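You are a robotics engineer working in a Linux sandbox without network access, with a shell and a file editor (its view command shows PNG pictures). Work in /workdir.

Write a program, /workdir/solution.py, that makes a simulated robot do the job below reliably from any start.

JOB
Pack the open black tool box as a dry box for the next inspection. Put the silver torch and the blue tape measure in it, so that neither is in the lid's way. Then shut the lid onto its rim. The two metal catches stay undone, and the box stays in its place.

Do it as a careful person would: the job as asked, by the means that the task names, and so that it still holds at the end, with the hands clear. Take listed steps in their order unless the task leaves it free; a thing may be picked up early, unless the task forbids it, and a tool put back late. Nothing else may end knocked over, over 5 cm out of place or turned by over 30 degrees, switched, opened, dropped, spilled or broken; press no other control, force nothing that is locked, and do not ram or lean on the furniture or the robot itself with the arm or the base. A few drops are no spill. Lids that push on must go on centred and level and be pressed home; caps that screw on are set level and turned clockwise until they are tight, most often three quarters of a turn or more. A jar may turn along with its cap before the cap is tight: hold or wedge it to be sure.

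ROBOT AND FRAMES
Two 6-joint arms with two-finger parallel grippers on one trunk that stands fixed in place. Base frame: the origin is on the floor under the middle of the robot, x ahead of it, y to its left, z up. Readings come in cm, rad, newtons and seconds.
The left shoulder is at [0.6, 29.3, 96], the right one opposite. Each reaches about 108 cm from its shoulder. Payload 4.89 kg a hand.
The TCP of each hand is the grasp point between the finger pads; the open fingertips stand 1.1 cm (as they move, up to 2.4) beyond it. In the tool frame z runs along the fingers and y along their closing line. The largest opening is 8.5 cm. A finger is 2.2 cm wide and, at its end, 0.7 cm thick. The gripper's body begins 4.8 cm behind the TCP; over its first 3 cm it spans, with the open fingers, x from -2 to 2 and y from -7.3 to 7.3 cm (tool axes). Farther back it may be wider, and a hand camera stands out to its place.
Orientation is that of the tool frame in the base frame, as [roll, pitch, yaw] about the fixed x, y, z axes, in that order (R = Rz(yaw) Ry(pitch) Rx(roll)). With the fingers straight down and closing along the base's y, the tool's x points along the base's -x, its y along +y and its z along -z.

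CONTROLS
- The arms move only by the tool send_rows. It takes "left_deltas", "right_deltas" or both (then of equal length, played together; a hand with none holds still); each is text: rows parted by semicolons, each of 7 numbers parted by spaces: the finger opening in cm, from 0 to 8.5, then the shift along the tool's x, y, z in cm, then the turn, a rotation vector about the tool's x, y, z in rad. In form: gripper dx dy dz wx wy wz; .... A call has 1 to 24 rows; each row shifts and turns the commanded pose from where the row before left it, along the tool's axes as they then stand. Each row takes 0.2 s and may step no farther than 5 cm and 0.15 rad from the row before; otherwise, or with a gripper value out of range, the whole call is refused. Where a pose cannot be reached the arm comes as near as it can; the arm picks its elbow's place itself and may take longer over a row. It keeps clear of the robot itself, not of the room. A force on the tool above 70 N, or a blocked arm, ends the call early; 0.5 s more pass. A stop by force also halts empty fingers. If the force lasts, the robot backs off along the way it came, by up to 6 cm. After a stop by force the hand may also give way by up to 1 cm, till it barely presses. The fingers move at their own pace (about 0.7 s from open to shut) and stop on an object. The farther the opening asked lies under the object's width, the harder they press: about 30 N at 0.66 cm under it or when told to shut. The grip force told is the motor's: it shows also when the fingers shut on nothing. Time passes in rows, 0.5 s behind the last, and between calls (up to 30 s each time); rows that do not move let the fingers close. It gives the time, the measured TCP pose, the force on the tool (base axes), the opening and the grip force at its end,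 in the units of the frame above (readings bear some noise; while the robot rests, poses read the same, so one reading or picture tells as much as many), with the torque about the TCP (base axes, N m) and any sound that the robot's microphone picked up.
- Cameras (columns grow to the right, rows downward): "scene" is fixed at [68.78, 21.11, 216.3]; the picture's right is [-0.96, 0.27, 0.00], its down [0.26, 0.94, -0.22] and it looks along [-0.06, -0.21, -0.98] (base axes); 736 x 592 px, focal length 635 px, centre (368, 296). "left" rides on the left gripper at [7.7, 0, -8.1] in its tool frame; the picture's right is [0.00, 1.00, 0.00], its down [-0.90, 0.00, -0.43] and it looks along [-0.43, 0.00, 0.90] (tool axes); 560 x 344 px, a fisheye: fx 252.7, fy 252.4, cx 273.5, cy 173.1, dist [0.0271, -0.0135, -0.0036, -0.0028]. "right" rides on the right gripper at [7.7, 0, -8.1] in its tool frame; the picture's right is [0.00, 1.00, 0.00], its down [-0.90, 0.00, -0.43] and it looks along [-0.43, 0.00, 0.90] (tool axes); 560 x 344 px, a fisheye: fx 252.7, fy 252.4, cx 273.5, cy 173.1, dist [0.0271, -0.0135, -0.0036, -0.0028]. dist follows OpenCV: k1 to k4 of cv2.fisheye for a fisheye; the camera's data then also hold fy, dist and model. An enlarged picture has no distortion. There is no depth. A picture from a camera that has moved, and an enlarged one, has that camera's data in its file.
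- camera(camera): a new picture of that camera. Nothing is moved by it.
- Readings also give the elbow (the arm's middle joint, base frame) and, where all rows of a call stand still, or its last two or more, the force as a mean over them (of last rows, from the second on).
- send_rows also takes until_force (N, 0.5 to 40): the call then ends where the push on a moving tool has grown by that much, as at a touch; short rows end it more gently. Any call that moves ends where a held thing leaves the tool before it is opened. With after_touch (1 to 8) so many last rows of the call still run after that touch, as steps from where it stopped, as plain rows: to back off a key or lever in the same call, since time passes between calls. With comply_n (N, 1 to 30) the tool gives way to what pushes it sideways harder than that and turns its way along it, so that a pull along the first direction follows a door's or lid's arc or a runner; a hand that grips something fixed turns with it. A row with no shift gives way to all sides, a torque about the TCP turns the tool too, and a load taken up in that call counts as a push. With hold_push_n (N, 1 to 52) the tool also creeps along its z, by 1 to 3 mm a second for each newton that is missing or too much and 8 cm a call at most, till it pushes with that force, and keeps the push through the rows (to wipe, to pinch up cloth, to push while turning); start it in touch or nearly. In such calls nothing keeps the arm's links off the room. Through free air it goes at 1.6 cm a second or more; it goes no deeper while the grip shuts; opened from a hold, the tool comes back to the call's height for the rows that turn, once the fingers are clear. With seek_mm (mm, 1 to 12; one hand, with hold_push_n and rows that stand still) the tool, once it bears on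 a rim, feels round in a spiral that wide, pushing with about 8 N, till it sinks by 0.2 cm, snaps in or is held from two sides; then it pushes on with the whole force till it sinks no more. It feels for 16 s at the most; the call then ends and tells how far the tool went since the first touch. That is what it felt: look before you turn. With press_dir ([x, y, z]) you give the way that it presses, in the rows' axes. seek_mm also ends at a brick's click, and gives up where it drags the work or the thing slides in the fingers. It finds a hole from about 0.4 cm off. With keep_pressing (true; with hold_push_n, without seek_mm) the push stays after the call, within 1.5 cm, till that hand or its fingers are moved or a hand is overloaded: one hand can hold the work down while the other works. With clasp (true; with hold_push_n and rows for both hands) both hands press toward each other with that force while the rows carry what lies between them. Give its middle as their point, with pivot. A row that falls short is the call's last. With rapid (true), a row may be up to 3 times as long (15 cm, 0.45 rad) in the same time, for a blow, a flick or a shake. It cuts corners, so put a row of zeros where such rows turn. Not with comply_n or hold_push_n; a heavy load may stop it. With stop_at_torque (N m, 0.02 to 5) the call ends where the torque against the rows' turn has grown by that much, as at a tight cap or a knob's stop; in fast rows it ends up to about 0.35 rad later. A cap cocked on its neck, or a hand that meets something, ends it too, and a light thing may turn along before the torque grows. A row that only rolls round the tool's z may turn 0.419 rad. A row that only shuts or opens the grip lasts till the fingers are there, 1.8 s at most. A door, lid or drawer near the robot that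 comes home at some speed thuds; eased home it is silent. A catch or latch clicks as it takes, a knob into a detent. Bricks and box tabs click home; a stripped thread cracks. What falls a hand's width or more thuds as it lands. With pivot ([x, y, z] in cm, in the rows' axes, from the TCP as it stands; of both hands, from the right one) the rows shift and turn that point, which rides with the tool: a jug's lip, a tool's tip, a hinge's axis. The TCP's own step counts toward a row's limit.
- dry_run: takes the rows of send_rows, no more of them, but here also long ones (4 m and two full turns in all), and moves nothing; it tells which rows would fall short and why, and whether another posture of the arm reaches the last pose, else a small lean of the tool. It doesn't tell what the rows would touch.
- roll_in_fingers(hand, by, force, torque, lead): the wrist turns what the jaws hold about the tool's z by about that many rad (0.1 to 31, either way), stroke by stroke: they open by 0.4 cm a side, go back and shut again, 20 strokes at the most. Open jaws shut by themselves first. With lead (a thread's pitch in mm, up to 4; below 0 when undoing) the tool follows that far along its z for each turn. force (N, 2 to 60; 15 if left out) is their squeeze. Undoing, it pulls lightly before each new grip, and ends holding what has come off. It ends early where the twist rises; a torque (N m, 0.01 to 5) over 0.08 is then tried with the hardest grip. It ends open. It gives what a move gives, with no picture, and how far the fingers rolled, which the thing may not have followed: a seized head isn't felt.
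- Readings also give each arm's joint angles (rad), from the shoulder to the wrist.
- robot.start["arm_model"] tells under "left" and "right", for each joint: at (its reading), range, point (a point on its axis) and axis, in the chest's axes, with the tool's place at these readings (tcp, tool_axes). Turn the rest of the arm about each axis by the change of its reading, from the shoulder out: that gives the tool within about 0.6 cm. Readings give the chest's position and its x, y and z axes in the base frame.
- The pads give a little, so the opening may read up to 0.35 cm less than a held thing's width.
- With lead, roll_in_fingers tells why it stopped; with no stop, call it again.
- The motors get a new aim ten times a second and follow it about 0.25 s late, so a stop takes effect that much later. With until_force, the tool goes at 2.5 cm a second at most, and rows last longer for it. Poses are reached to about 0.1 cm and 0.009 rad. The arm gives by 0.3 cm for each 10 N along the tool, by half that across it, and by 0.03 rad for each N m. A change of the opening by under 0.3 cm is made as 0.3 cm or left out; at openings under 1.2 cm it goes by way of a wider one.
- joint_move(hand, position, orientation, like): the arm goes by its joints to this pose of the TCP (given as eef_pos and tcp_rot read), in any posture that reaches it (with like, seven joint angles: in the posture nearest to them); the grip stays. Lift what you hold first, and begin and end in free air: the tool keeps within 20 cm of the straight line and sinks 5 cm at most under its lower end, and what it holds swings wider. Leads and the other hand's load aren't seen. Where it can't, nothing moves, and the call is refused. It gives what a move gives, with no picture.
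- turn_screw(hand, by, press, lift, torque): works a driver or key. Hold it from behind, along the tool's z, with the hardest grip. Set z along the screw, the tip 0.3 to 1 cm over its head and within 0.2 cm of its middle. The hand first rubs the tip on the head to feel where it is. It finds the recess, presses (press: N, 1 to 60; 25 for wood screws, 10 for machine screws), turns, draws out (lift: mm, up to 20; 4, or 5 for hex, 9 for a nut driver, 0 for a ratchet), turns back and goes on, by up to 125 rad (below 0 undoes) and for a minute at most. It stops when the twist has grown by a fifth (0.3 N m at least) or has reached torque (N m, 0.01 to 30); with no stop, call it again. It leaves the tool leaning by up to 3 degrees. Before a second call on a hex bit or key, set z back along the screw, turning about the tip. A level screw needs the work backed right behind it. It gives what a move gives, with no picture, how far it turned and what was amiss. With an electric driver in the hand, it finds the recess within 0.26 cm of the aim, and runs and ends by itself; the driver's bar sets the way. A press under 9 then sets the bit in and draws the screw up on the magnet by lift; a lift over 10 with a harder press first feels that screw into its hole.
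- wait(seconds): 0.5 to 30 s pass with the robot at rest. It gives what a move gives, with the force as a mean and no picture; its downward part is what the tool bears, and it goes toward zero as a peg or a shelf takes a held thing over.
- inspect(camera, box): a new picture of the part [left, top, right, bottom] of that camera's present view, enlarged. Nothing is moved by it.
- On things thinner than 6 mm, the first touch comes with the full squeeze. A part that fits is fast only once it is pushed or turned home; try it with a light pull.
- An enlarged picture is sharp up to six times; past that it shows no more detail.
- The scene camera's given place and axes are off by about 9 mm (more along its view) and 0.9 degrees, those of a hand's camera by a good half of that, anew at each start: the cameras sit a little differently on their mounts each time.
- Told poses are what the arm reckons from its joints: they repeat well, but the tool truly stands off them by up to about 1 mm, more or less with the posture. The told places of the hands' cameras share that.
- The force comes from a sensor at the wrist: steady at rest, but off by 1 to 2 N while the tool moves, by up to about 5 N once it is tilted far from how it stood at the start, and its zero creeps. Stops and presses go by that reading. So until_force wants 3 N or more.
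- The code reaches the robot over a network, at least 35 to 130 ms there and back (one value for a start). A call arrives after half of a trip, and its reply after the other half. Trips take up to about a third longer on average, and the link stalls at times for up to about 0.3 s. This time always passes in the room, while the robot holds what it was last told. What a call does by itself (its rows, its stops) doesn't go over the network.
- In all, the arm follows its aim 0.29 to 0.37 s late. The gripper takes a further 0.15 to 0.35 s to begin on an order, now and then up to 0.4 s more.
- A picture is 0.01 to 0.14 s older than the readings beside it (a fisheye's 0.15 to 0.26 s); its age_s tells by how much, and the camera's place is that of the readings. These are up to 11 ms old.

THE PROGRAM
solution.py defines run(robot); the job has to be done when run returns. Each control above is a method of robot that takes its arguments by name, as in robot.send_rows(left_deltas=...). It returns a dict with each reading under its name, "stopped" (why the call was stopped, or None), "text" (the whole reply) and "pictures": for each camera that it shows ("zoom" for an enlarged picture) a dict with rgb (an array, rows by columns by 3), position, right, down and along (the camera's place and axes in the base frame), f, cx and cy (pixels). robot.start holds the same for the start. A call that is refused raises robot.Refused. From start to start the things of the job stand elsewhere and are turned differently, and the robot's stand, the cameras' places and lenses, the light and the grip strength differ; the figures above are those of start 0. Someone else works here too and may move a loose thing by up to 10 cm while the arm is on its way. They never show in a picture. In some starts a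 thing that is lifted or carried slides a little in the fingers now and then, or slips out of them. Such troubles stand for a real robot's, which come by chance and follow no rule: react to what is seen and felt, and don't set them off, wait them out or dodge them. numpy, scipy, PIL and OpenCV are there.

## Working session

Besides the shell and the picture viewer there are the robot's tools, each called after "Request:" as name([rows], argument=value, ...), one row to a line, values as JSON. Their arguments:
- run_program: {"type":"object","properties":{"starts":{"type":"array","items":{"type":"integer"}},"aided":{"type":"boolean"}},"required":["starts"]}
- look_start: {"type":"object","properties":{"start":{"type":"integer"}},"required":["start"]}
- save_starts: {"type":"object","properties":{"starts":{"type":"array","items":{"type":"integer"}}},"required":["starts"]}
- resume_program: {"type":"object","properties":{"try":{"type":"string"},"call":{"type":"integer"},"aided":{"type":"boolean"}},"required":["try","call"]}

Start 0 reads:
time_s: 0.0
left_eef_pos: [35.86, 14.87, 137.81]
left_tcp_rot: [3.141, 0.0, -3.142]
left_ft_force: [0.0, 0.0, 0.0]
left_ft_torque: [0.0, 0.0, 0.0]
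left_grip_width: 8.51
left_gripper_force: 0.1
left_joint angles: [0.398, -0.077, 0.0, 1.0, 0.923, 1.571, 0.398]
left_elbow: [2.71, 42.61, 138.41]
right_eef_pos: [36.41, -13.27, 137.82]
right_tcp_rot: [3.14, -0.001, 3.141]
right_ft_force: [0.0, 0.0, 0.0]
right_ft_torque: [0.0, 0.0, 0.0]
right_grip_width: 8.51
right_gripper_force: 0.0
right_joint angles: [0.431, -0.04, 0.0, 0.967, 0.927, 1.569, 0.431]
right_elbow: [4.19, -42.09, 138.49]
chest position: [-0.0, 0.01, 96.01]
chest axes: [[1.0, 0.0, 0.0], [0.0, 1.0, 0.0], [0.0, 0.0, 1.0]]
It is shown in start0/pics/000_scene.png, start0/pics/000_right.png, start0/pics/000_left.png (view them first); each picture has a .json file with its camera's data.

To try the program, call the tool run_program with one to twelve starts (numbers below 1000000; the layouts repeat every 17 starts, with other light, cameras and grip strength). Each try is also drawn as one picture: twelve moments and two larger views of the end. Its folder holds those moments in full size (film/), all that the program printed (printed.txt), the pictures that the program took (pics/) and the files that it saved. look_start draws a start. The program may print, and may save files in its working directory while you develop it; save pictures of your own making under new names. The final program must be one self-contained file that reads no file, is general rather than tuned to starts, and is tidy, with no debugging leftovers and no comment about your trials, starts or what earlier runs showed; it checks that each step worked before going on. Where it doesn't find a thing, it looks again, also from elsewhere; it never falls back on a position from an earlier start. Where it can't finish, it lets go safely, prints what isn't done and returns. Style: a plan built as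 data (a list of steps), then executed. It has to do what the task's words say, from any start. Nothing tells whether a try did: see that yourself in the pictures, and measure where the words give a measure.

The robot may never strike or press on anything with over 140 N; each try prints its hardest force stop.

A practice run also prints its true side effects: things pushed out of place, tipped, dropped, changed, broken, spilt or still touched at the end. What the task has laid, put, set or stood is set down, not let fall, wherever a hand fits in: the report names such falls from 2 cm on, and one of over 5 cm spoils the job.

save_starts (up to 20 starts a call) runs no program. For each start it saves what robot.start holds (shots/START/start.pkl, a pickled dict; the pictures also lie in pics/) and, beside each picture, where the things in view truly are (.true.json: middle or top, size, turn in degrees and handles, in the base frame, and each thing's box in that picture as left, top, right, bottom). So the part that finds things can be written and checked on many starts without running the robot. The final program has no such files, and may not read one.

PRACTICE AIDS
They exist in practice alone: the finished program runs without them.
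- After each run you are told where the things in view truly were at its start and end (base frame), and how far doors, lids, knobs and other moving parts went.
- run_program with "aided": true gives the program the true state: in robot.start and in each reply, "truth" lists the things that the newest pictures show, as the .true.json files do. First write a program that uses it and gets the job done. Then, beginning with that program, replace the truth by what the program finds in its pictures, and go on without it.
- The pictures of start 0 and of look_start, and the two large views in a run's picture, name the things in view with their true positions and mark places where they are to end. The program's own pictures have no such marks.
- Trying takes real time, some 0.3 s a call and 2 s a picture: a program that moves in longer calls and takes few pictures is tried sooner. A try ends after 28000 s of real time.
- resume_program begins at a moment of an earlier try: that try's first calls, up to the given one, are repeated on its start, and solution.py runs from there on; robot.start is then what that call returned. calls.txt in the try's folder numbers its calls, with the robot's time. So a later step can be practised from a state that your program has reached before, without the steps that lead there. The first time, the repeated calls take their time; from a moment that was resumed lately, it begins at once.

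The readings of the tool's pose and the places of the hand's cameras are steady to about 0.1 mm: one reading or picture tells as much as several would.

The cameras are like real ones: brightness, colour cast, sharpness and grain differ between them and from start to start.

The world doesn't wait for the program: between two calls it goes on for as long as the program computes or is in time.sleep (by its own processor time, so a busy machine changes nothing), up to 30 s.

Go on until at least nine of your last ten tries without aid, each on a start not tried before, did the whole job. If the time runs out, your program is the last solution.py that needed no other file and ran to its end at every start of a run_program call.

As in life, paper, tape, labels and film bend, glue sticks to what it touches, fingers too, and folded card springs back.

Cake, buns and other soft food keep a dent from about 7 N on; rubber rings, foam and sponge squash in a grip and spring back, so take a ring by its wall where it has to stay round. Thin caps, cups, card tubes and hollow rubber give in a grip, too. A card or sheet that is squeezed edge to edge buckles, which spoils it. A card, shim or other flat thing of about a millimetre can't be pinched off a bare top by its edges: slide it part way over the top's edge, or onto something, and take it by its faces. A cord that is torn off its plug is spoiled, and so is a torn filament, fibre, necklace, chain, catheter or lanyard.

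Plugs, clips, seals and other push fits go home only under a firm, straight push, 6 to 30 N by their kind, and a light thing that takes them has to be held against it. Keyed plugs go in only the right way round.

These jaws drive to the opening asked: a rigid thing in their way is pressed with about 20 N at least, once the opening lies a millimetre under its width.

```bash
cd /workdir; ls -laR . | head -50; cat start0/pics/*.json; python3 -V; nproc; free -g
```

```text
.:
total 16
drwxr-xr-x  4 agent agent 4096 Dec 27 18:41 .
drwxr-xr-x 22 root  root  4096 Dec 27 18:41 ..
drwxr-xr-x  2 agent agent 4096 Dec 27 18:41 pics
drwxr-xr-x  3 agent agent 4096 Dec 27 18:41 start0

./pics:
total 8
drwxr-xr-x 2 agent agent 4096 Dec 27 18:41 .
drwxr-xr-x 4 agent agent 4096 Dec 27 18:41 ..

./start0:
total 12
drwxr-xr-x 3 agent agent 4096 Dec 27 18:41 .
drwxr-xr-x 4 agent agent 4096 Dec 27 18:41 ..
drwxr-xr-x 2 agent agent 4096 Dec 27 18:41 pics

./start0/pics:
total 1112
drwxr-xr-x 2 agent agent   4096 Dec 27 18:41 .
drwxr-xr-x 3 agent agent   4096 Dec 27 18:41 ..
-rw-r--r-- 1 agent agent    268 Jan  1  1970 000_left.json
-rw-r--r-- 1 agent agent 254659 Jan  1  1970 000_left.png
-rw-r--r-- 1 agent agent    271 Jan  1  1970 000_right.json
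-rw-r--r-- 1 agent agent 258522 Jan  1  1970 000_right.png
-rw-r--r-- 1 agent agent    195 Jan  1  1970 000_scene.json
-rw-r--r-- 1 agent agent 595868 Jan  1  1970 000_scene.png
{"position": [28.26, 14.95, 145.95], "right": [0.0008, 1.0, -0.0], "down": [0.902, -0.0006, 0.4316], "along": [0.4316, -0.0004, -0.902], "f": 252.7, "cx": 273.5, "cy": 173.1, "fy": 252.4, "dist": [0.0271, -0.0135, -0.0036, -0.0028], "model": "fisheye", "age_s": 0.226}{"position": [28.78, -13.24, 145.98], "right": [0.001, 1.0, 0.0008], "down": [0.9021, -0.0012, 0.4316], "along": [0.4316, 0.0003, -0.9021], "f": 252.7, "cx": 273.5, "cy": 173.1, "fy": 252.4, "dist": [0.0271, -0.0135, -0.0036, -0.0028], "model": "fisheye", "age_s": 0.209}{"position": [68.78, 21.11, 216.3], "right": [-0.9628, 0.2701, 0.0], "down": [0.2635, 0.9391, -0.2208], "along": [-0.0596, -0.2126, -0.9753], "f": 635.4, "cx": 368.0, "cy": 296.0, "age_s": 0.081}Python 3.13.15
2
               total        used        free      shared  buff/cache   available
Mem:               3           0           3           0           0           3
Swap:              0           0           0
```

View /workdir/start0/pics/000_scene.png

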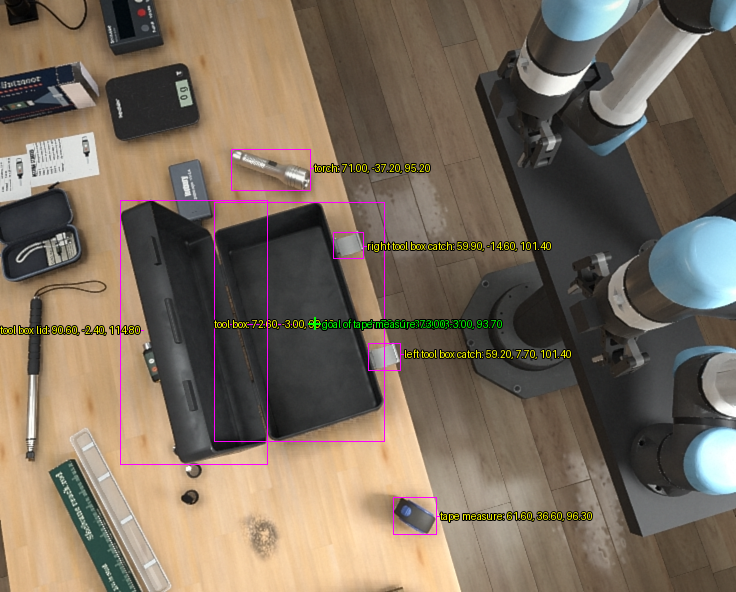

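View /workdir/start0/pics/000_right.png

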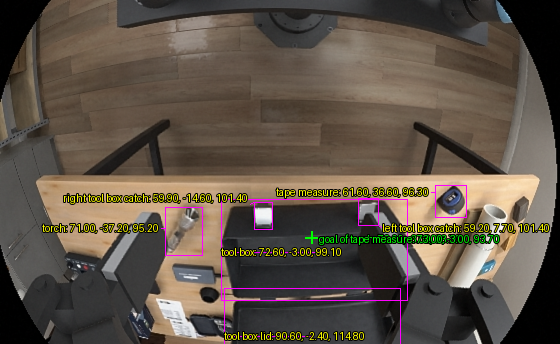

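View /workdir/start0/pics/000_left.png

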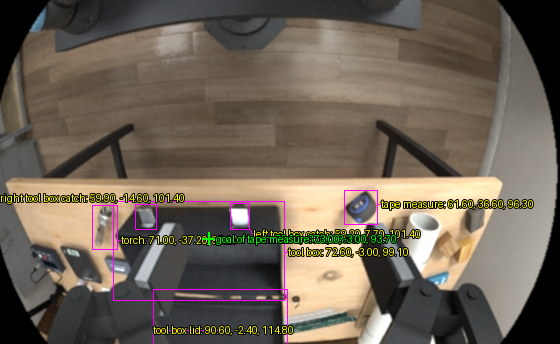

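Request:
save_starts(starts=[0,1,2,3,4,5,6,7,8,9,10,11,12,13,14,15,16])

```text
shots/0: start.pkl, pics/000_scene.true.json, pics/000_right.true.json, pics/000_left.true.json
shots/1: start.pkl, pics/000_scene.true.json, pics/000_right.true.json, pics/000_left.true.json
shots/2: start.pkl, pics/000_scene.true.json, pics/000_right.true.json, pics/000_left.true.json
shots/3: start.pkl, pics/000_scene.true.json, pics/000_right.true.json, pics/000_left.true.json
shots/4: start.pkl, pics/000_scene.true.json, pics/000_right.true.json, pics/000_left.true.json
shots/5: start.pkl, pics/000_scene.true.json, pics/000_right.true.json, pics/000_left.true.json
shots/6: start.pkl, pics/000_scene.true.json, pics/000_right.true.json, pics/000_left.true.json
shots/7: start.pkl, pics/000_scene.true.json, pics/000_right.true.json, pics/000_left.true.json
shots/8: start.pkl, pics/000_scene.true.json, pics/000_right.true.json, pics/000_left.true.json
shots/9: start.pkl, pics/000_scene.true.json, pics/000_right.true.json, pics/000_left.true.json
shots/10: start.pkl, pics/000_scene.true.json, pics/000_right.true.json, pics/000_left.true.json
shots/11: start.pkl, pics/000_scene.true.json, pics/000_right.true.json, pics/000_left.true.json
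shots/12: start.pkl, pics/000_scene.true.json, pics/000_right.true.json, pics/000_left.true.json
shots/13: start.pkl, pics/000_scene.true.json, pics/000_right.true.json, pics/000_left.true.json
shots/14: start.pkl, pics/000_scene.true.json, pics/000_right.true.json, pics/000_left.true.json
shots/15: start.pkl, pics/000_scene.true.json, pics/000_right.true.json, pics/000_left.true.json
shots/16: start.pkl, pics/000_scene.true.json, pics/000_right.true.json, pics/000_left.true.json
```

```bash
cd /workdir; ls shots/0 shots/0/pics; cat shots/0/pics/000_scene.true.json; echo; python3 -c "
import pickle
d=pickle.load(open('shots/0/start.pkl','rb'))
for k,v in d.items():
    if k=='pictures':
        for c,p in v.items(): print(c,{a:(b.shape if a=='rgb' else b) for a,b in p.items()})
    else: print(k,v)
"; pip list 2>/dev/null
```

```text
shots/0:
pics
start.pkl

shots/0/pics:
000_left.json
000_left.png
000_left.true.json
000_right.json
000_right.png
000_right.true.json
000_scene.json
000_scene.png
000_scene.true.json
{"time_s": 0.0, "things": [{"name": "torch", "centre": [71.0, -37.2, 95.2], "size": [16.7, 4.4, 4.4], "yaw": 143.0, "tilt": 0, "foot_top_z": [93.0, 97.4], "handles": [[72.9, -38.5, 94.8]], "box": [231, 149, 310, 190]}, {"name": "tool box", "centre": [72.6, -3.0, 99.1], "size": [40.0, 21.5, 12.3], "yaw": -88.0, "tilt": 0, "foot_top_z": [93.0, 105.3], "box": [214, 202, 384, 441]}, {"name": "tape measure", "centre": [61.6, 36.6, 96.3], "size": [7.2, 3.2, 6.7], "yaw": -46.0, "tilt": 1, "foot_top_z": [93.0, 99.7], "box": [393, 497, 436, 534]}, {"name": "tool box lid", "centre": [90.6, -2.4, 114.8], "handles": [[89.8, -2.4, 126.3]], "moves": "turns", "axis": [-0.03, 1.0, 0.0], "pivot": [83.6, -2.6, 105.4], "now": 105.0, "shut_open": [0.0, 105.0], "box": [120, 200, 267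, 464]}, {"name": "right tool box catch", "centre": [59.9, -14.6, 101.4], "handles": [[58.0, -14.7, 100.5]], "moves": "turns", "axis": [0.03, -1.0, 0.0], "pivot": [62.6, -14.6, 102.5], "now": 90.0, "shut_open": [0.0, 90.0], "box": [333, 232, 363, 258]}, {"name": "left tool box catch", "centre": [59.2, 7.7, 101.4], "handles": [[57.3, 7.7, 100.5]], "moves": "turns", "axis": [0.03, -1.0, 0.0], "pivot": [61.8, 7.8, 102.5], "now": 90.0, "shut_open": [0.0, 90.0], "box": [368, 343, 400, 370]}]}
stopped None
text time_s: 0.0
left_eef_pos: [35.86, 14.87, 137.81]
left_tcp_rot: [3.141, 0.0, -3.142]
left_ft_force: [0.0, 0.0, 0.0]
left_ft_torque: [0.0, 0.0, 0.0]
left_grip_width: 8.51
left_gripper_force: 0.1
left_joint angles: [0.398, -0.077, 0.0, 1.0, 0.923, 1.571, 0.398]
left_elbow: [2.71, 42.61, 138.41]
right_eef_pos: [36.41, -13.27, 137.82]
right_tcp_rot: [3.14, -0.001, 3.141]
right_ft_force: [0.0, 0.0, 0.0]
right_ft_torque: [0.0, 0.0, 0.0]
right_grip_width: 8.51
right_gripper_force: 0.0
right_joint angles: [0.431, -0.04, 0.0, 0.967, 0.927, 1.569, 0.431]
right_elbow: [4.19, -42.09, 138.49]
chest position: [-0.0, 0.01, 96.01]
chest axes: [[1.0, 0.0, 0.0], [0.0, 1.0, 0.0], [0.0, 0.0, 1.0]]
time_s 0.0
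left_eef_pos [35.86, 14.87, 137.81]
left_tcp_rot [3.141, 0.0, -3.142]
left_ft_force [0.0, 0.0, 0.0]
left_ft_torque [0.0, 0.0, 0.0]
left_grip_width 8.51
left_gripper_force 0.1
left_joint angles [0.398, -0.077, 0.0, 1.0, 0.923, 1.571, 0.398]
left_elbow [2.71, 42.61, 138.41]
right_eef_pos [36.41, -13.27, 137.82]
right_tcp_rot [3.14, -0.001, 3.141]
right_ft_force [0.0, 0.0, 0.0]
right_ft_torque [0.0, 0.0, 0.0]
right_grip_width 8.51
right_gripper_force 0.0
right_joint angles [0.431, -0.04, 0.0, 0.967, 0.927, 1.569, 0.431]
right_elbow [4.19, -42.09, 138.49]
chest position [-0.0, 0.01, 96.01]
chest axes [[1.0, 0.0, 0.0], [0.0, 1.0, 0.0], [0.0, 0.0, 1.0]]
scene {'position': array([ 68.78,  21.11, 216.3 ]), 'right': array([-0.9628,  0.2701,  0.    ]), 'down': array([ 0.2635,  0.9391, -0.2208]), 'along': array([-0.0596, -0.2126, -0.9753]), 'f': 635.4, 'cx': 368.0, 'cy': 296.0, 'age_s': 0.081, 'rgb': (592, 736, 3)}
right {'position': array([ 28.78, -13.24, 145.98]), 'right': array([1.e-03, 1.e+00, 8.e-04]), 'down': array([ 0.9021, -0.0012,  0.4316]), 'along': array([ 4.316e-01,  3.000e-04, -9.021e-01]), 'f': 252.7, 'cx': 273.5, 'cy': 173.1, 'fy': 252.4, 'dist': array([ 0.0271, -0.0135, -0.0036, -0.0028]), 'model': 'fisheye', 'age_s': 0.209, 'rgb': (344, 560, 3)}
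left {'position': array([ 28.26,  14.95, 145.95]), 'right': array([ 8.e-04,  1.e+00, -0.e+00]), 'down': array([ 9.020e-01, -6.000e-04,  4.316e-01]), 'along': array([ 4.316e-01, -4.000e-04, -9.020e-01]), 'f': 252.7, 'cx': 273.5, 'cy': 173.1, 'fy': 252.4, 'dist': array([ 0.0271, -0.0135, -0.0036, -0.0028]), 'model': 'fisheye', 'age_s': 0.226, 'rgb': (344, 560, 3)}
arm_model {'left': {'at': [0.39846, -0.07662, 0.0, 0.9999, 0.92363, 1.57115, 0.39846], 'range': [[-2.96706, 2.96706], [-1.65806, 1.95477], [0.0, 0.0], [0.03491, 2.86234], [-1.15192, 4.76475], [-2.96706, 2.96706], [-3.05433, 3.05433]], 'point': [[6.0, 42.0, 0.0], [0.65, 29.28, 0.0], [0.65, 29.28, 0.0], [2.73, 42.62, 42.38], [31.55, 30.48, 66.02], [26.62, 18.78, 66.02], [35.84, 14.9, 56.02]], 'axis': [[0.0, 0.0, -1.0], [0.388, 0.9217, 0.0], [0.0, 0.0, 0.0], [0.388, 0.9217, 0.0], [-0.388, -0.9217, 0.0], [0.9217, -0.388, 0.0003], [-0.0004, -0.0002, 1.0]], 'slides': [False, False, False, False, False, False, False], 'tcp': [35.85, 14.9, 41.82], 'tool_axes': [[-1.0, 0.0001, -0.0004], [0.0001, 1.0, 0.0002], [0.0004, 0.0002, -1.0]]}, 'right': {'at': [0.43057, -0.04032, 0.0, 0.96639, 0.92694, 1.56992, 0.43075], 'range': [[-2.96706, 2.96706], [-1.65806, 1.95477], [0.0, 0.0], [0.03491, 2.86234], [-1.15192, 4.76475], [-2.96706, 2.96706], [-3.05433, 3.05433]], 'point': [[6.0, -42.0, 0.0], [0.24, -29.46, 0.0], [0.24, -29.46, 0.0], [4.15, -42.08, 42.47], [32.63, -29.0, 66.02], [27.33, -17.46, 66.02], [36.42, -13.27, 56.03]], 'axis': [[0.0, 0.0, 1.0], [-0.4174, 0.9087, 0.0], [0.0, 0.0, 0.0], [-0.4174, 0.9087, 0.0], [0.4174, -0.9087, 0.0], [-0.9087, -0.4174, -0.0009], [0.0004, 0.0012, -1.0]], 'slides': [False, False, False, False, False, False, False], 'tcp': [36.42, -13.26, 41.83], 'tool_axes': [[-1.0, 0.0003, -0.0004], [0.0003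, 1.0, 0.0012], [0.0004, 0.0012, -1.0]]}}
```

```bash
cd /workdir; mkdir -p view; python3 -c "
import pickle,numpy as np,cv2
ims=[]
for s in range(17):
    d=pickle.load(open(f'shots/{s}/start.pkl','rb'))
    P=d['pictures'] if 'pictures' in d else d
    im=P['scene']['rgb'][:,:,::-1].copy()
    cv2.putText(im,str(s),(10,30),0,1,(0,255,255),2)
    ims.append(im)
ims.append(ims[0]*0)
for k in range(3):
    g=ims[6*k:6*k+6]
    cv2.imwrite(f'view/m{k}.png',np.vstack([np.hstack(g[:3]),np.hstack(g[3:])]))
"
```

```text
(no output)
```

View /workdir/view/m0.png

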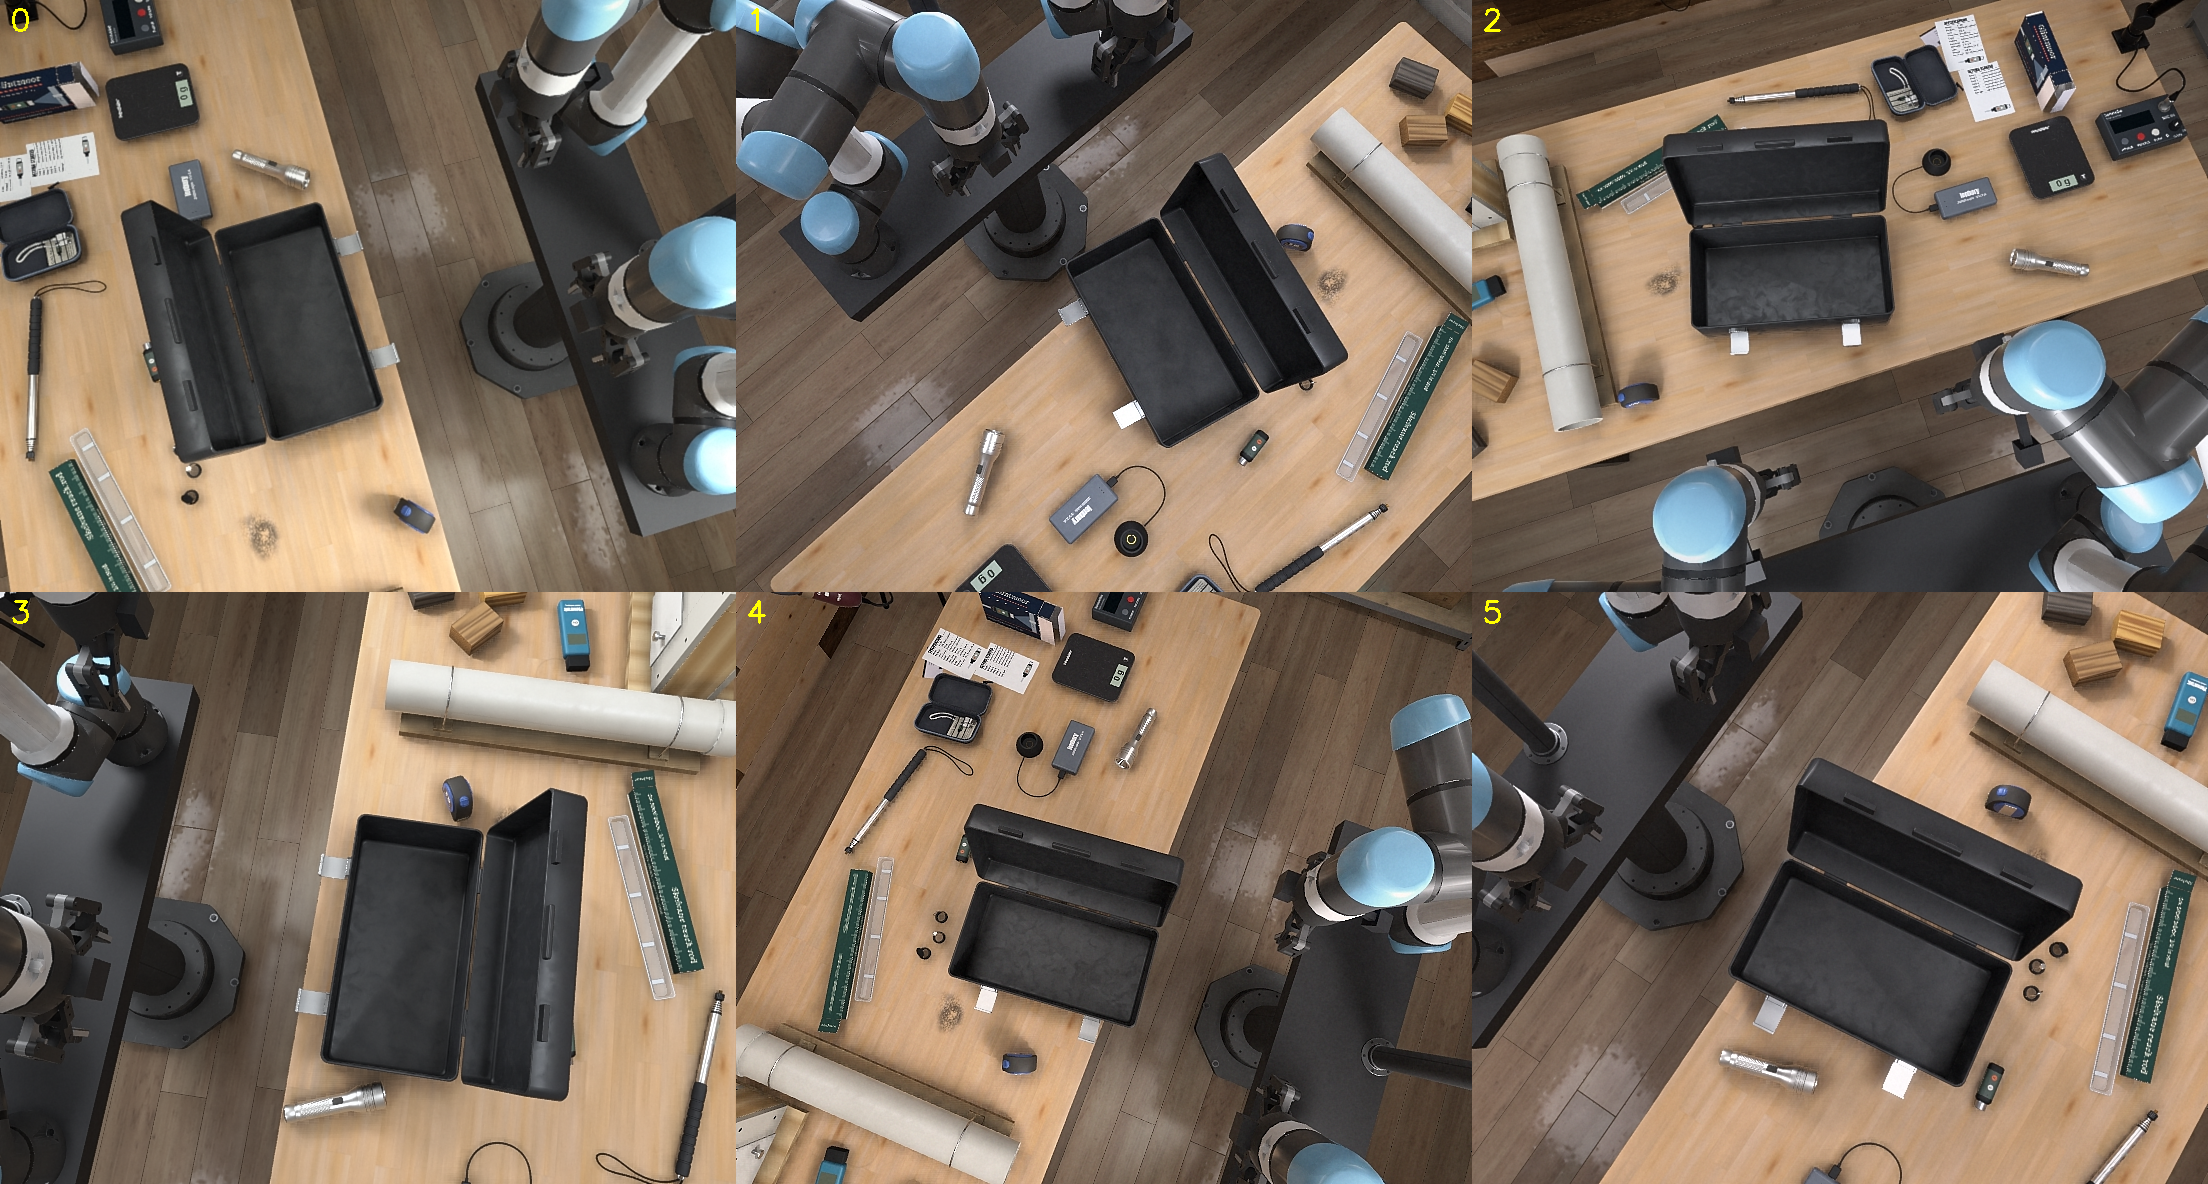

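View /workdir/view/m1.png

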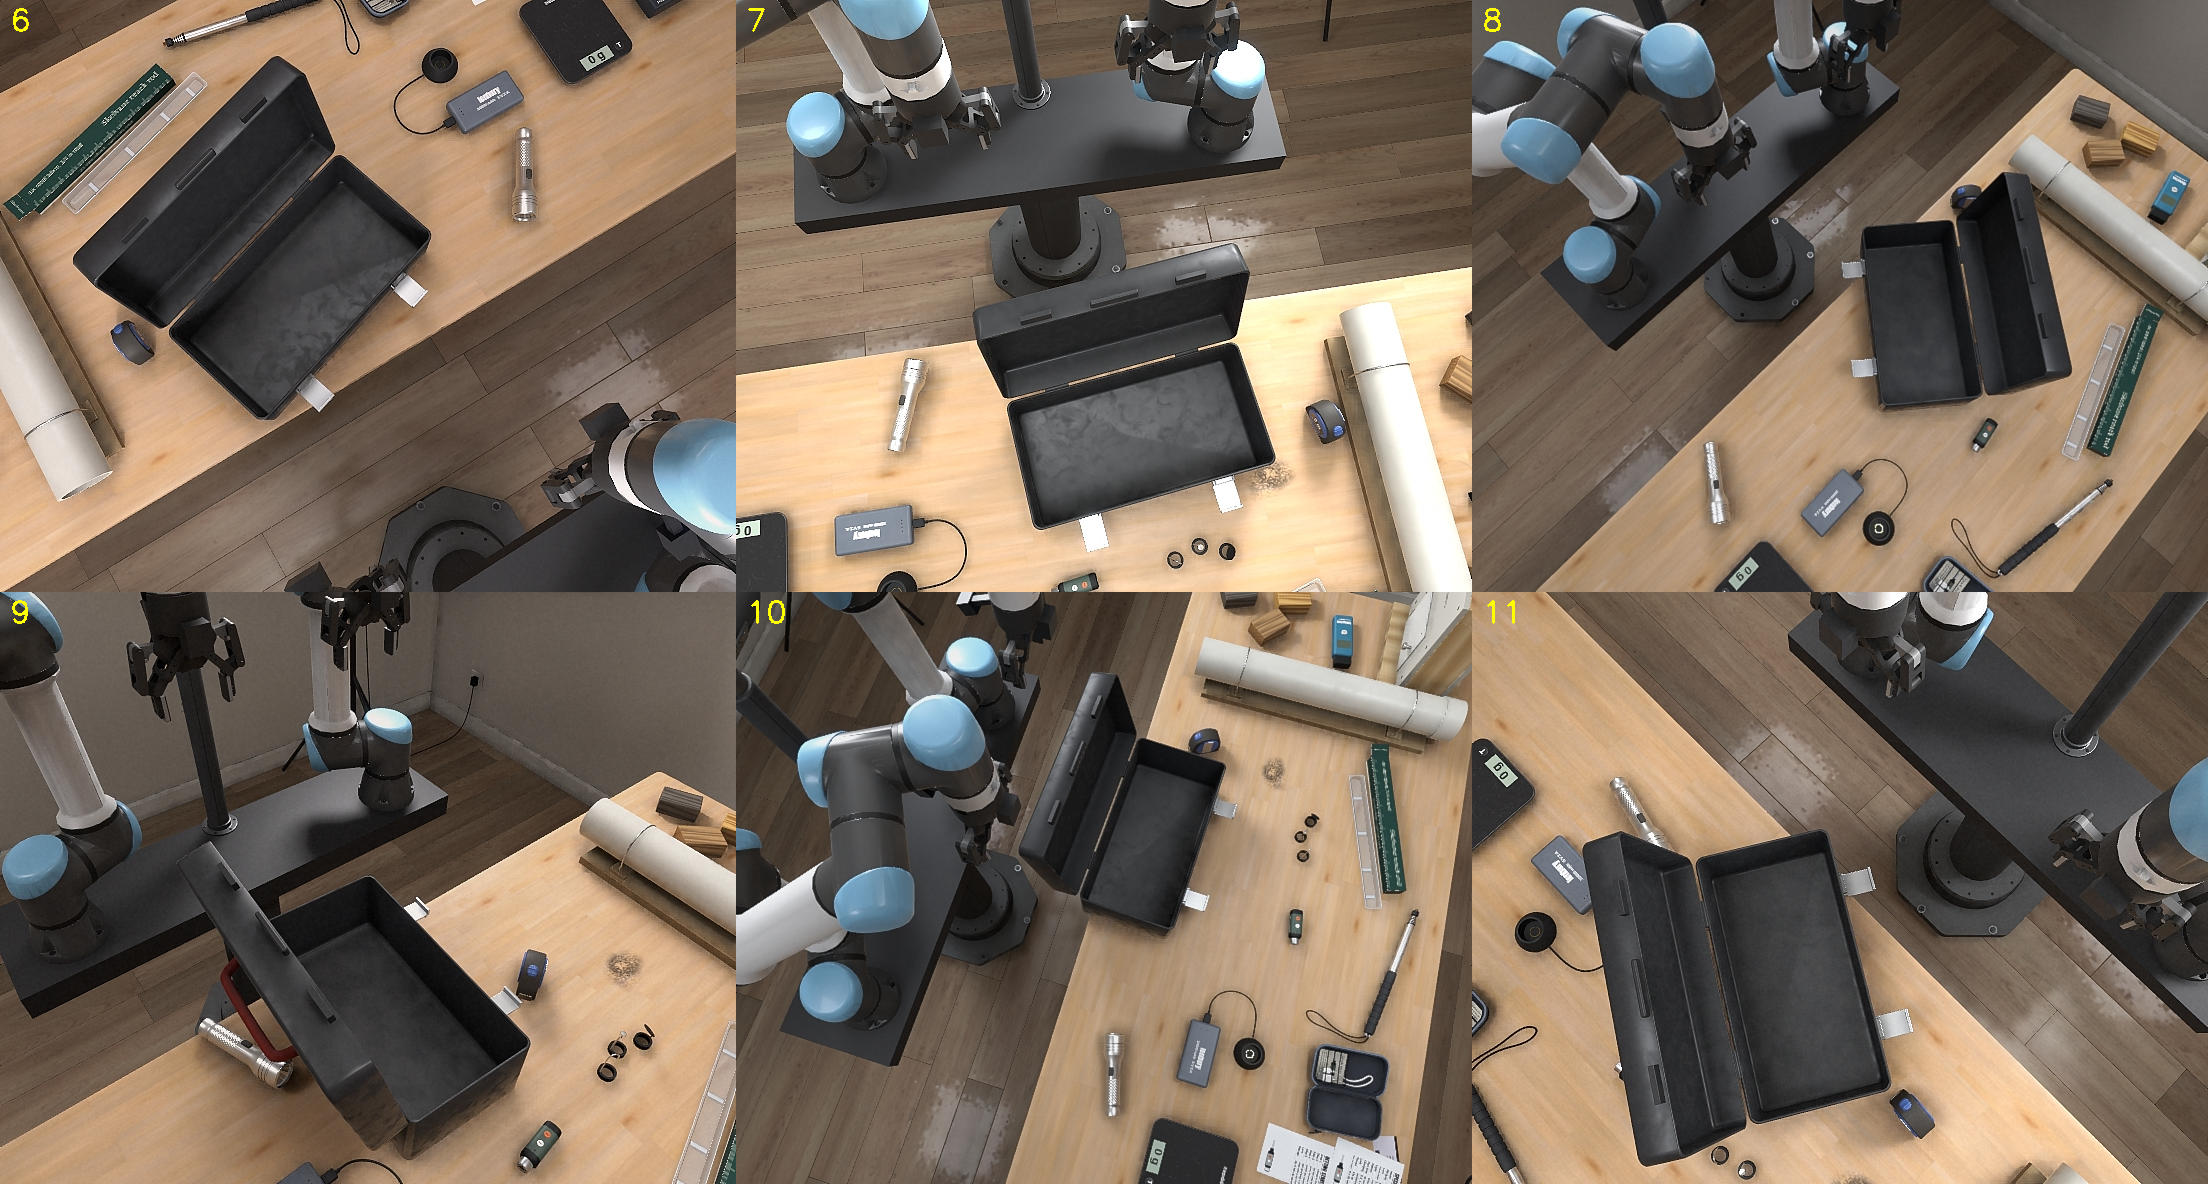

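View /workdir/view/m2.png

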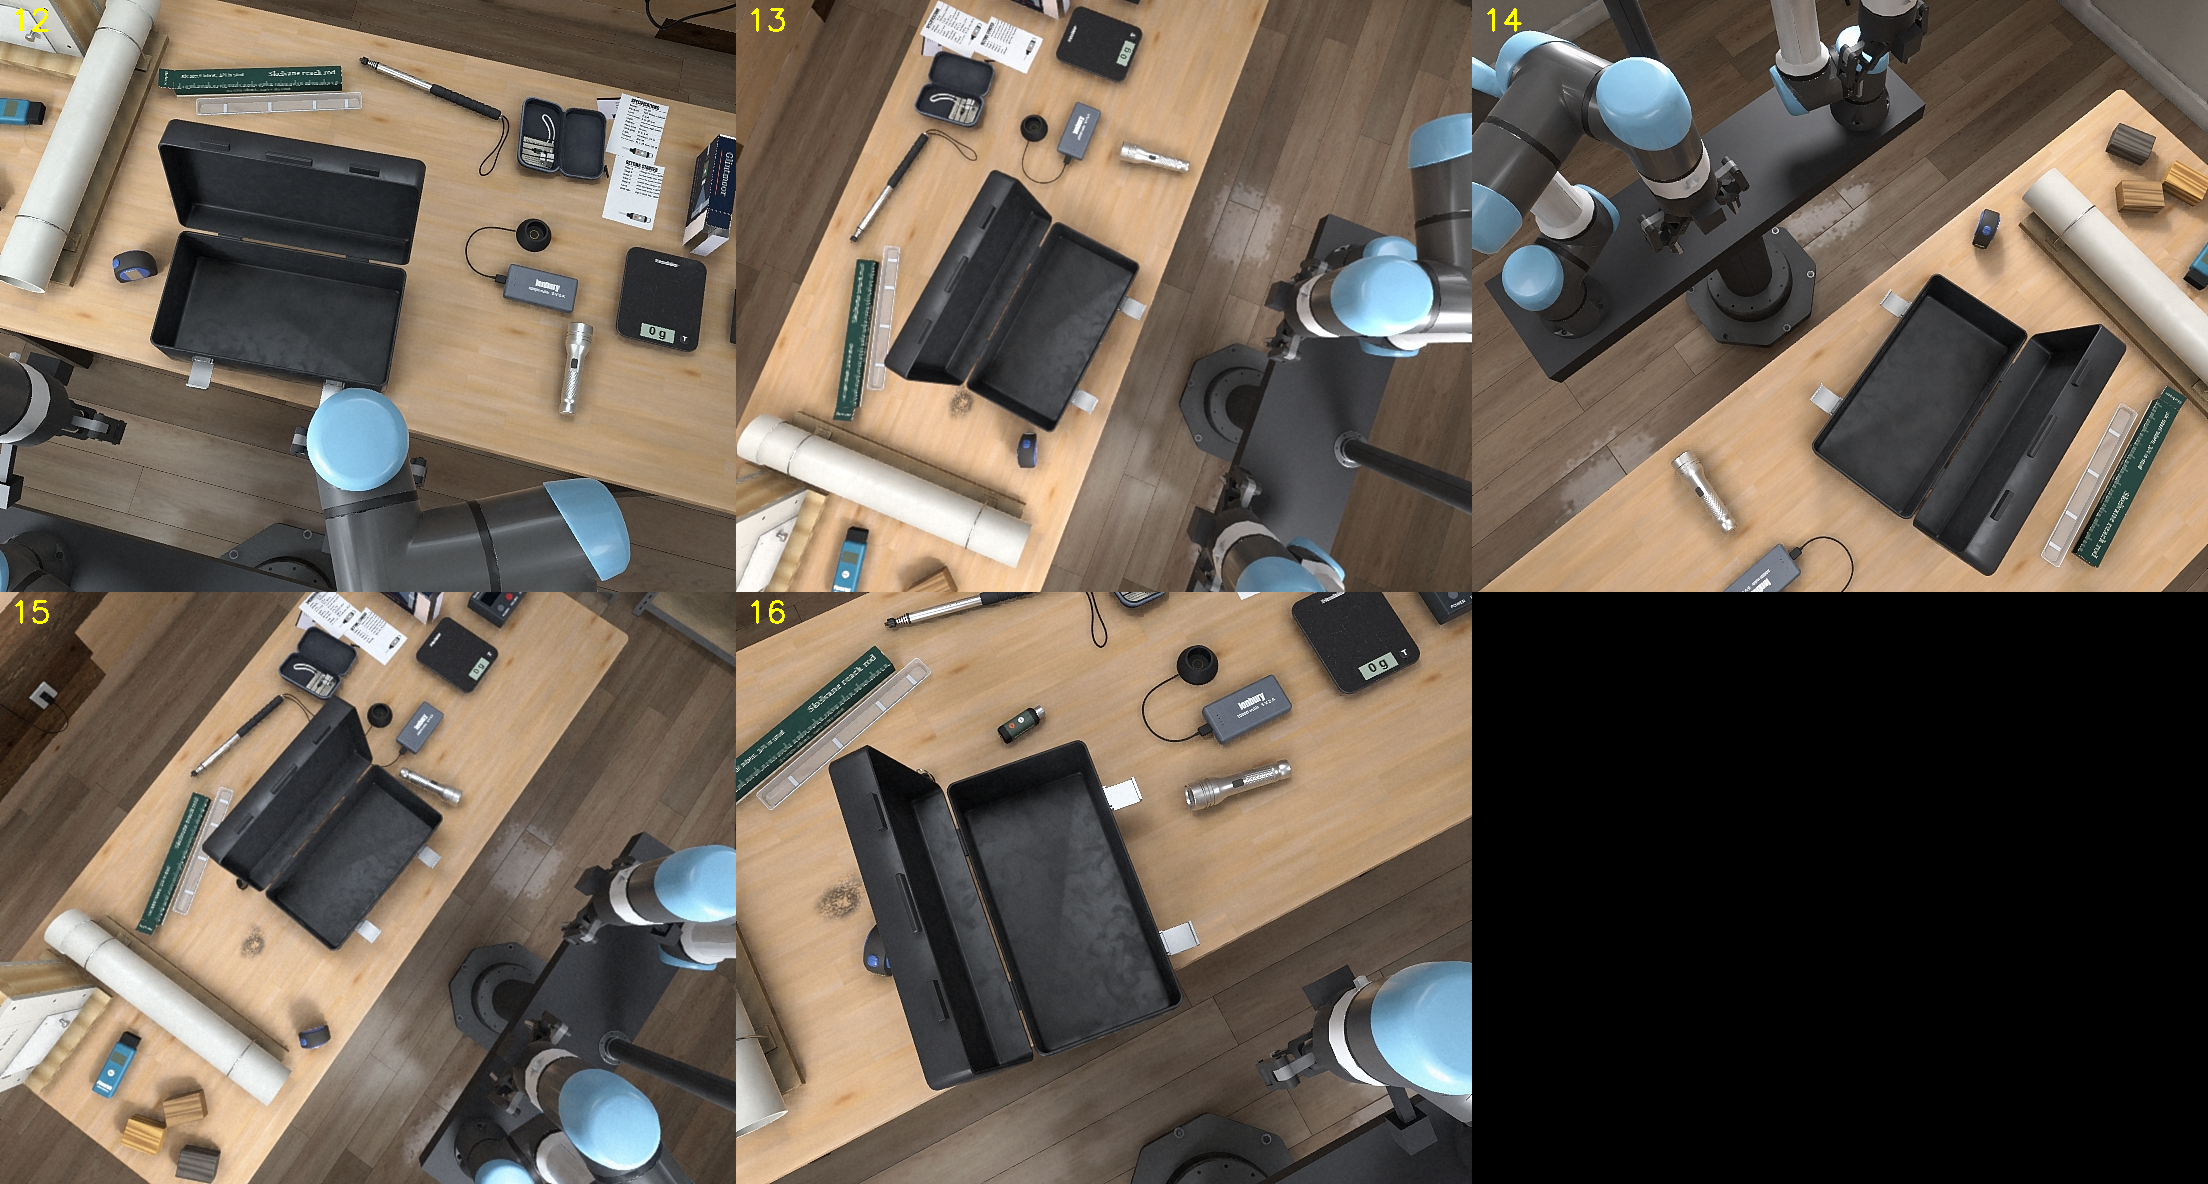

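```bash
cd /workdir; mkdir -p dev; cat > dev/mini.py <<'EOF'
import numpy as np, pickle
from scipy.spatial.transform import Rotation as Rot
def rpy(a): return Rot.from_euler('xyz',a).as_matrix()
def look_rot(z, xhint):
    z=np.array(z,float); z/=np.linalg.norm(z); x=np.array(xhint,float); x-=z*(x@z); x/=np.linalg.norm(x)
    return np.stack([x,np.cross(z,x),z],1)
class M:
    def __init__(s,robot):
        s.r=robot; s.last=robot.start; s.grip={'left':8.5,'right':8.5}
    def pose(s,h): return np.array(s.last[h+'_eef_pos']),rpy(s.last[h+'_tcp_rot'])
    def path(s,h,poses,grip=None,step=4.0,ang=0.14,**kw):
        if grip is not None: s.grip[h]=grip
        p,R=s.pose(h); rows=[]
        for p1,R1 in poses:
            p1=np.array(p1,float)
            rv=Rot.from_matrix(R.T@R1).as_rotvec()
            n=int(max(1,np.ceil(np.linalg.norm(p1-p)/step),np.ceil(np.linalg.norm(rv)/ang)))
            d=(p1-p)/n
            for i in range(n):
                rows.append(' '.join('%.4f'%v for v in [s.grip[h],*(R.T@d),*(rv/n)]))
                R=R@Rot.from_rotvec(rv/n).as_matrix()
            p=p1
        for i in range(0,len(rows),24):
            s.last=s.r.send_rows(**{h+'_deltas':'; '.join(rows[i:i+24])},**kw)
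            if s.last['stopped']: print('STOP',s.last['stopped']); break
        return s.last
    def go(s,h,p,R,**kw): return s.path(h,[(p,R)],**kw)
def truth(d):
    T=d['truth']
    if isinstance(T,dict): T=T.get('things',T)
    return {t['name']:t for t in T}
EOF
cat dev/mini.py > solution.py; cat >> solution.py <<'EOF'
def run(robot):
    m=M(robot); print(robot.start.keys()); print(robot.start['truth'])
    T=truth(robot.start)
    r=robot.camera(camera='scene'); print(r.keys(), r['text'])
    for n in ['torch','tape measure','tool box lid']:
        b=T[n]['box']
    r=robot.inspect(camera='scene',box=[180,230,400,570]); print(r['text'],{k:(v.shape if k=='rgb' else v) for k,v in r['pictures']['zoom'].items()})
    r=robot.inspect(camera='scene',box=[470,330,590,430]); print(r['text'],{k:(v.shape if k=='rgb' else v) for k,v in r['pictures']['zoom'].items()})
    r=robot.inspect(camera='scene',box=[190,410,310,510])
    R=look_rot([0,0,-1],[-1,0,0])
    r=m.go('right',[45,-45,138],R); print(r['text'], r.get('pictures',{}).keys())
    R=look_rot([0.3,0.5,-0.6],[-0.5,-0.5,0])
    r=m.go('right',[50,-52,118],R); print(r['text'])
    r=robot.camera(camera='right')
    r=robot.inspect(camera='right',box=[140,50,420,300]); print(r['text'],{k:(v.shape if k=='rgb' else v) for k,v in r['pictures']['zoom'].items()})
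    r=robot.inspect(camera='right',box=[0,0,560,344]); print(r['text'],{k:(v.shape if k=='rgb' else v) for k,v in r['pictures']['zoom'].items()})
    r=robot.camera(camera='scene')
EOF
```

```text
(no output)
```

Request:
run_program(starts=[9], aided=true)

```text
start 9: the program crashed; ended at 0 s after 1 calls; force stops 0; side effects: none; picture: runs/002_start9/film.png
truly, at the start (base frame, cm): torch middle [59.9, -29.0, 95.2], turned 19.0 degrees; tool box middle [68.4, -7.6, 99.1], turned 177.0 degrees; tape measure middle [76.8, 16.7, 96.3], turned -58.0 degrees; tool box lid middle [67.4, -25.6, 114.8], turned to 105.0 degrees (shut 0.0, open 105.0); right tool box catch middle [58.0, 6.1, 101.4], turned to 90.0 degrees (shut 0.0, open 90.0)
truly, at the end (base frame, cm): torch middle [59.9, -29.0, 95.2], turned 19.0 degrees; tool box middle [68.4, -7.6, 99.1], turned 177.0 degrees; tape measure middle [76.8, 16.7, 96.3], turned -58.0 degrees; tool box lid middle [67.4, -25.6, 114.8], turned to 105.0 degrees (shut 0.0, open 105.0); right tool box catch middle [58.0, 6.1, 101.4], turned to 90.0 degrees (shut 0.0, open 90.0)
truly, parts that move: tool box lid turns from 0 (shut) to 105 (open) degrees: 105 at the start, 105 to 105 on the way, 105 at the end; right tool box catch turns from 0 (shut) to 90 (open) degrees: 90 at the start, 90 to 90 on the way, 90 at the end
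dict_keys(['stopped', 'text', 'time_s', 'left_eef_pos', 'left_tcp_rot', 'left_ft_force', 'left_ft_torque', 'left_grip_width', 'left_gripper_force', 'left_joint angles', 'left_elbow', 'right_eef_pos', 'right_tcp_rot', 'right_ft_force', 'right_ft_torque', 'right_grip_width', 'right_gripper_force', 'right_joint angles', 'right_elbow', 'chest position', 'chest axes', 'truth', 'pictures', 'arm_model'])
[{'name': 'torch', 'centre': [59.9, -29.0, 95.2], 'size': [16.7, 4.4, 4.4], 'yaw': 19.0, 'tilt': 0, 'foot_top_z': [93.0, 97.4], 'handles': [[57.7, -29.8, 94.8]]}, {'name': 'tool box', 'centre': [68.4, -7.6, 99.1], 'size': [40.0, 21.5, 12.3], 'yaw': 177.0, 'tilt': 0, 'foot_top_z': [93.0, 105.3]}, {'name': 'tape measure', 'centre': [76.8, 16.7, 96.3], 'size': [7.2, 3.2, 6.7], 'yaw': -58.0, 'tilt': 1, 'foot_top_z': [93.0, 99.7]}, {'name': 'tool box lid', 'centre': [67.4, -25.6, 114.8], 'handles': [[67.4, -24.8, 126.3]], 'moves': 'turns', 'axis': [1.0, -0.06, 0.0], 'pivot': [67.8, -18.6, 105.4], 'now': 105.0, 'shut_open': [0.0, 105.0]}, {'name': 'right tool box catch', 'centre': [58.0, 6.1, 101.4], 'handles': [[58.1, 8.0, 100.5]], 'moves': 'turns', 'axis': [-1.0, 0.06, 0.0], 'pivot': [57.9, 3.4, 102.5], 'now': 90.0, 'shut_open': [0.0, 90.0]}]
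dict_keys(['stopped', 'text', 'taken', 'truth', 'pictures']) taken
Traceback (most recent call last):
  File "solution.py", line 37, in run
    b=T[n]['box']
      ~~~~^^^^^^^
KeyError: 'box'
```

```bash
cd /workdir; sed -i "/for n in \['torch'/,+1d" solution.py; sed -i "s/print(robot.start.keys()); print(robot.start\['truth'\])/pass/" solution.py
```

```text
(no output)
```

Request:
run_program(starts=[9], aided=true)

```text
start 9: the program ran to its end; ended at 5 s after 10 calls; force stops 0; side effects: none; picture: runs/003_start9/film.png
truly, at the start (base frame, cm): torch middle [59.9, -29.0, 95.2], turned 19.0 degrees; tool box middle [68.4, -7.6, 99.1], turned 177.0 degrees; tape measure middle [76.8, 16.7, 96.3], turned -58.0 degrees; tool box lid middle [67.4, -25.6, 114.8], turned to 105.0 degrees (shut 0.0, open 105.0); right tool box catch middle [58.0, 6.1, 101.4], turned to 90.0 degrees (shut 0.0, open 90.0)
truly, at the end (base frame, cm): torch middle [59.9, -29.0, 95.2], turned 19.0 degrees; tool box middle [68.4, -7.6, 99.1], turned 177.0 degrees; tape measure middle [76.8, 16.7, 96.3], turned -58.0 degrees; tool box lid middle [67.4, -25.6, 114.8], turned to 105.0 degrees (shut 0.0, open 105.0); kitchen scale tare button middle [79.6, -63.4, 94.9], slid to -0.0 (shut 0.0, open 0.2); right tool box catch middle [58.0, 6.1, 101.4], turned to 90.0 degrees (shut 0.0, open 90.0); power bank middle [83.0, -36.5, 94.1], turned 90.0 degrees; kitchen scale middle [86.5, -58.5, 93.9], turned -90.0 degrees
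truly, parts that move: tool box lid turns from 0 (shut) to 105 (open) degrees: 105 at the start, 105 to 105 on the way, 105 at the end; right tool box catch turns from 0 (shut) to 90 (open) degrees: 90 at the start, 90 to 90 on the way, 90 at the end; kitchen scale tare button slides from 0 (shut) to 2 (open) mm: -0 at the start, -0 to -0 on the way, -0 at the end
cy': 114.9, 'age_s': 0.083, 'rgb': (592, 736, 3)}
5.92 times; it has an f, cx and cy of its own {'position': array([109.69, -43.73, 179.05]), 'right': array([0.6023, 0.7983, 0.    ]), 'down': array([ 0.5717, -0.4314, -0.6979]), 'along': array([-0.5571,  0.4204, -0.7162]), 'f': 3629.8, 'cx': -591.0, 'cy': -201.3, 'age_s': 0.076, 'rgb': (592, 736, 3)}
time_s: 2.6
left_eef_pos: [37.11, 11.35, 137.84]
left_tcp_rot: [3.142, 0.0, 3.142]
left_ft_force: [0.2, -0.5, 0.1]
left_ft_torque: [0.07, 0.04, 0.01]
left_grip_width: 8.52
left_gripper_force: 0.1
left_joint angles: [0.466, 0.005, 0.0, 0.922, 0.929, 1.571, 0.466]
left_elbow: [5.89, 41.31, 138.53]
right_eef_pos: [45.03, -44.99, 138.06]
right_tcp_rot: [3.14, 0.002, -3.14]
right_ft_force: [-0.2, 0.9, -0.1]
right_ft_torque: [-0.14, -0.02, 0.0]
right_grip_width: 8.52
right_gripper_force: 0.1
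right_joint angles: [-0.428, -0.101, 0.0, 1.014, 0.915, 1.567, -0.429]
right_elbow: [2.39, -39.59, 138.3]
right joints allow a turn about the tool's z of: [3.491, -2.618]
chest position: [-0.0, 0.01, 95.99]
chest axes: [[1.0, 0.0, 0.0], [0.0, 1.0, -0.0001], [0.0, 0.0001, 1.0]] dict_keys([])
time_s: 4.9
left_eef_pos: [37.11, 11.35, 137.84]
left_tcp_rot: [3.142, 0.0, 3.142]
left_ft_force: [0.7, -0.3, 0.1]
left_ft_torque: [0.05, 0.11, 0.0]
left_grip_width: 8.52
left_gripper_force: 0.1
left_joint angles: [0.466, 0.005, 0.0, 0.922, 0.927, 1.571, 0.466]
left_elbow: [5.89, 41.31, 138.53]
right_eef_pos: [49.94, -52.01, 117.97]
right_tcp_rot: [2.833, 0.717, -2.567]
right_ft_force: [0.3, 0.3, -0.3]
right_ft_torque: [-0.06, 0.0, 0.11]
right_grip_width: 8.52
right_gripper_force: 0.1
right_joint angles: [-0.925, -0.187, 0.0, 1.733, 1.203, 0.867, -1.744]
right_elbow: [1.78, -35.3, 137.8]
right joints allow a turn about the tool's z of: [4.712, -1.222]
chest position: [-0.0, 0.02, 95.99]
chest axes: [[1.0, 0.0, 0.0], [0.0, 1.0, -0.0001], [0.0, 0.0001, 1.0]]
1.63 times; it has an f, cx and cy of its own {'position': array([ 42.12, -60.01, 118.74]), 'right': array([-0.6843,  0.6923,  0.2292]), 'down': array([0.4164, 0.1129, 0.9022]), 'along': array([ 0.5987,  0.7127, -0.3654]), 'f': 413.1, 'cx': 263.4, 'cy': 275.3, 'age_s': 0.211, 'rgb': (560, 560, 3)}
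0.52 times; it has an f, cx and cy of its own {'position': array([ 42.11, -59.99, 118.75]), 'right': array([-0.6841,  0.6924,  0.2292]), 'down': array([0.4166, 0.113 , 0.9021]), 'along': array([ 0.5987,  0.7126, -0.3657]), 'f': 130.6, 'cx': 279.8, 'cy': 279.8, 'age_s': 0.215, 'rgb': (560, 560, 3)}
```

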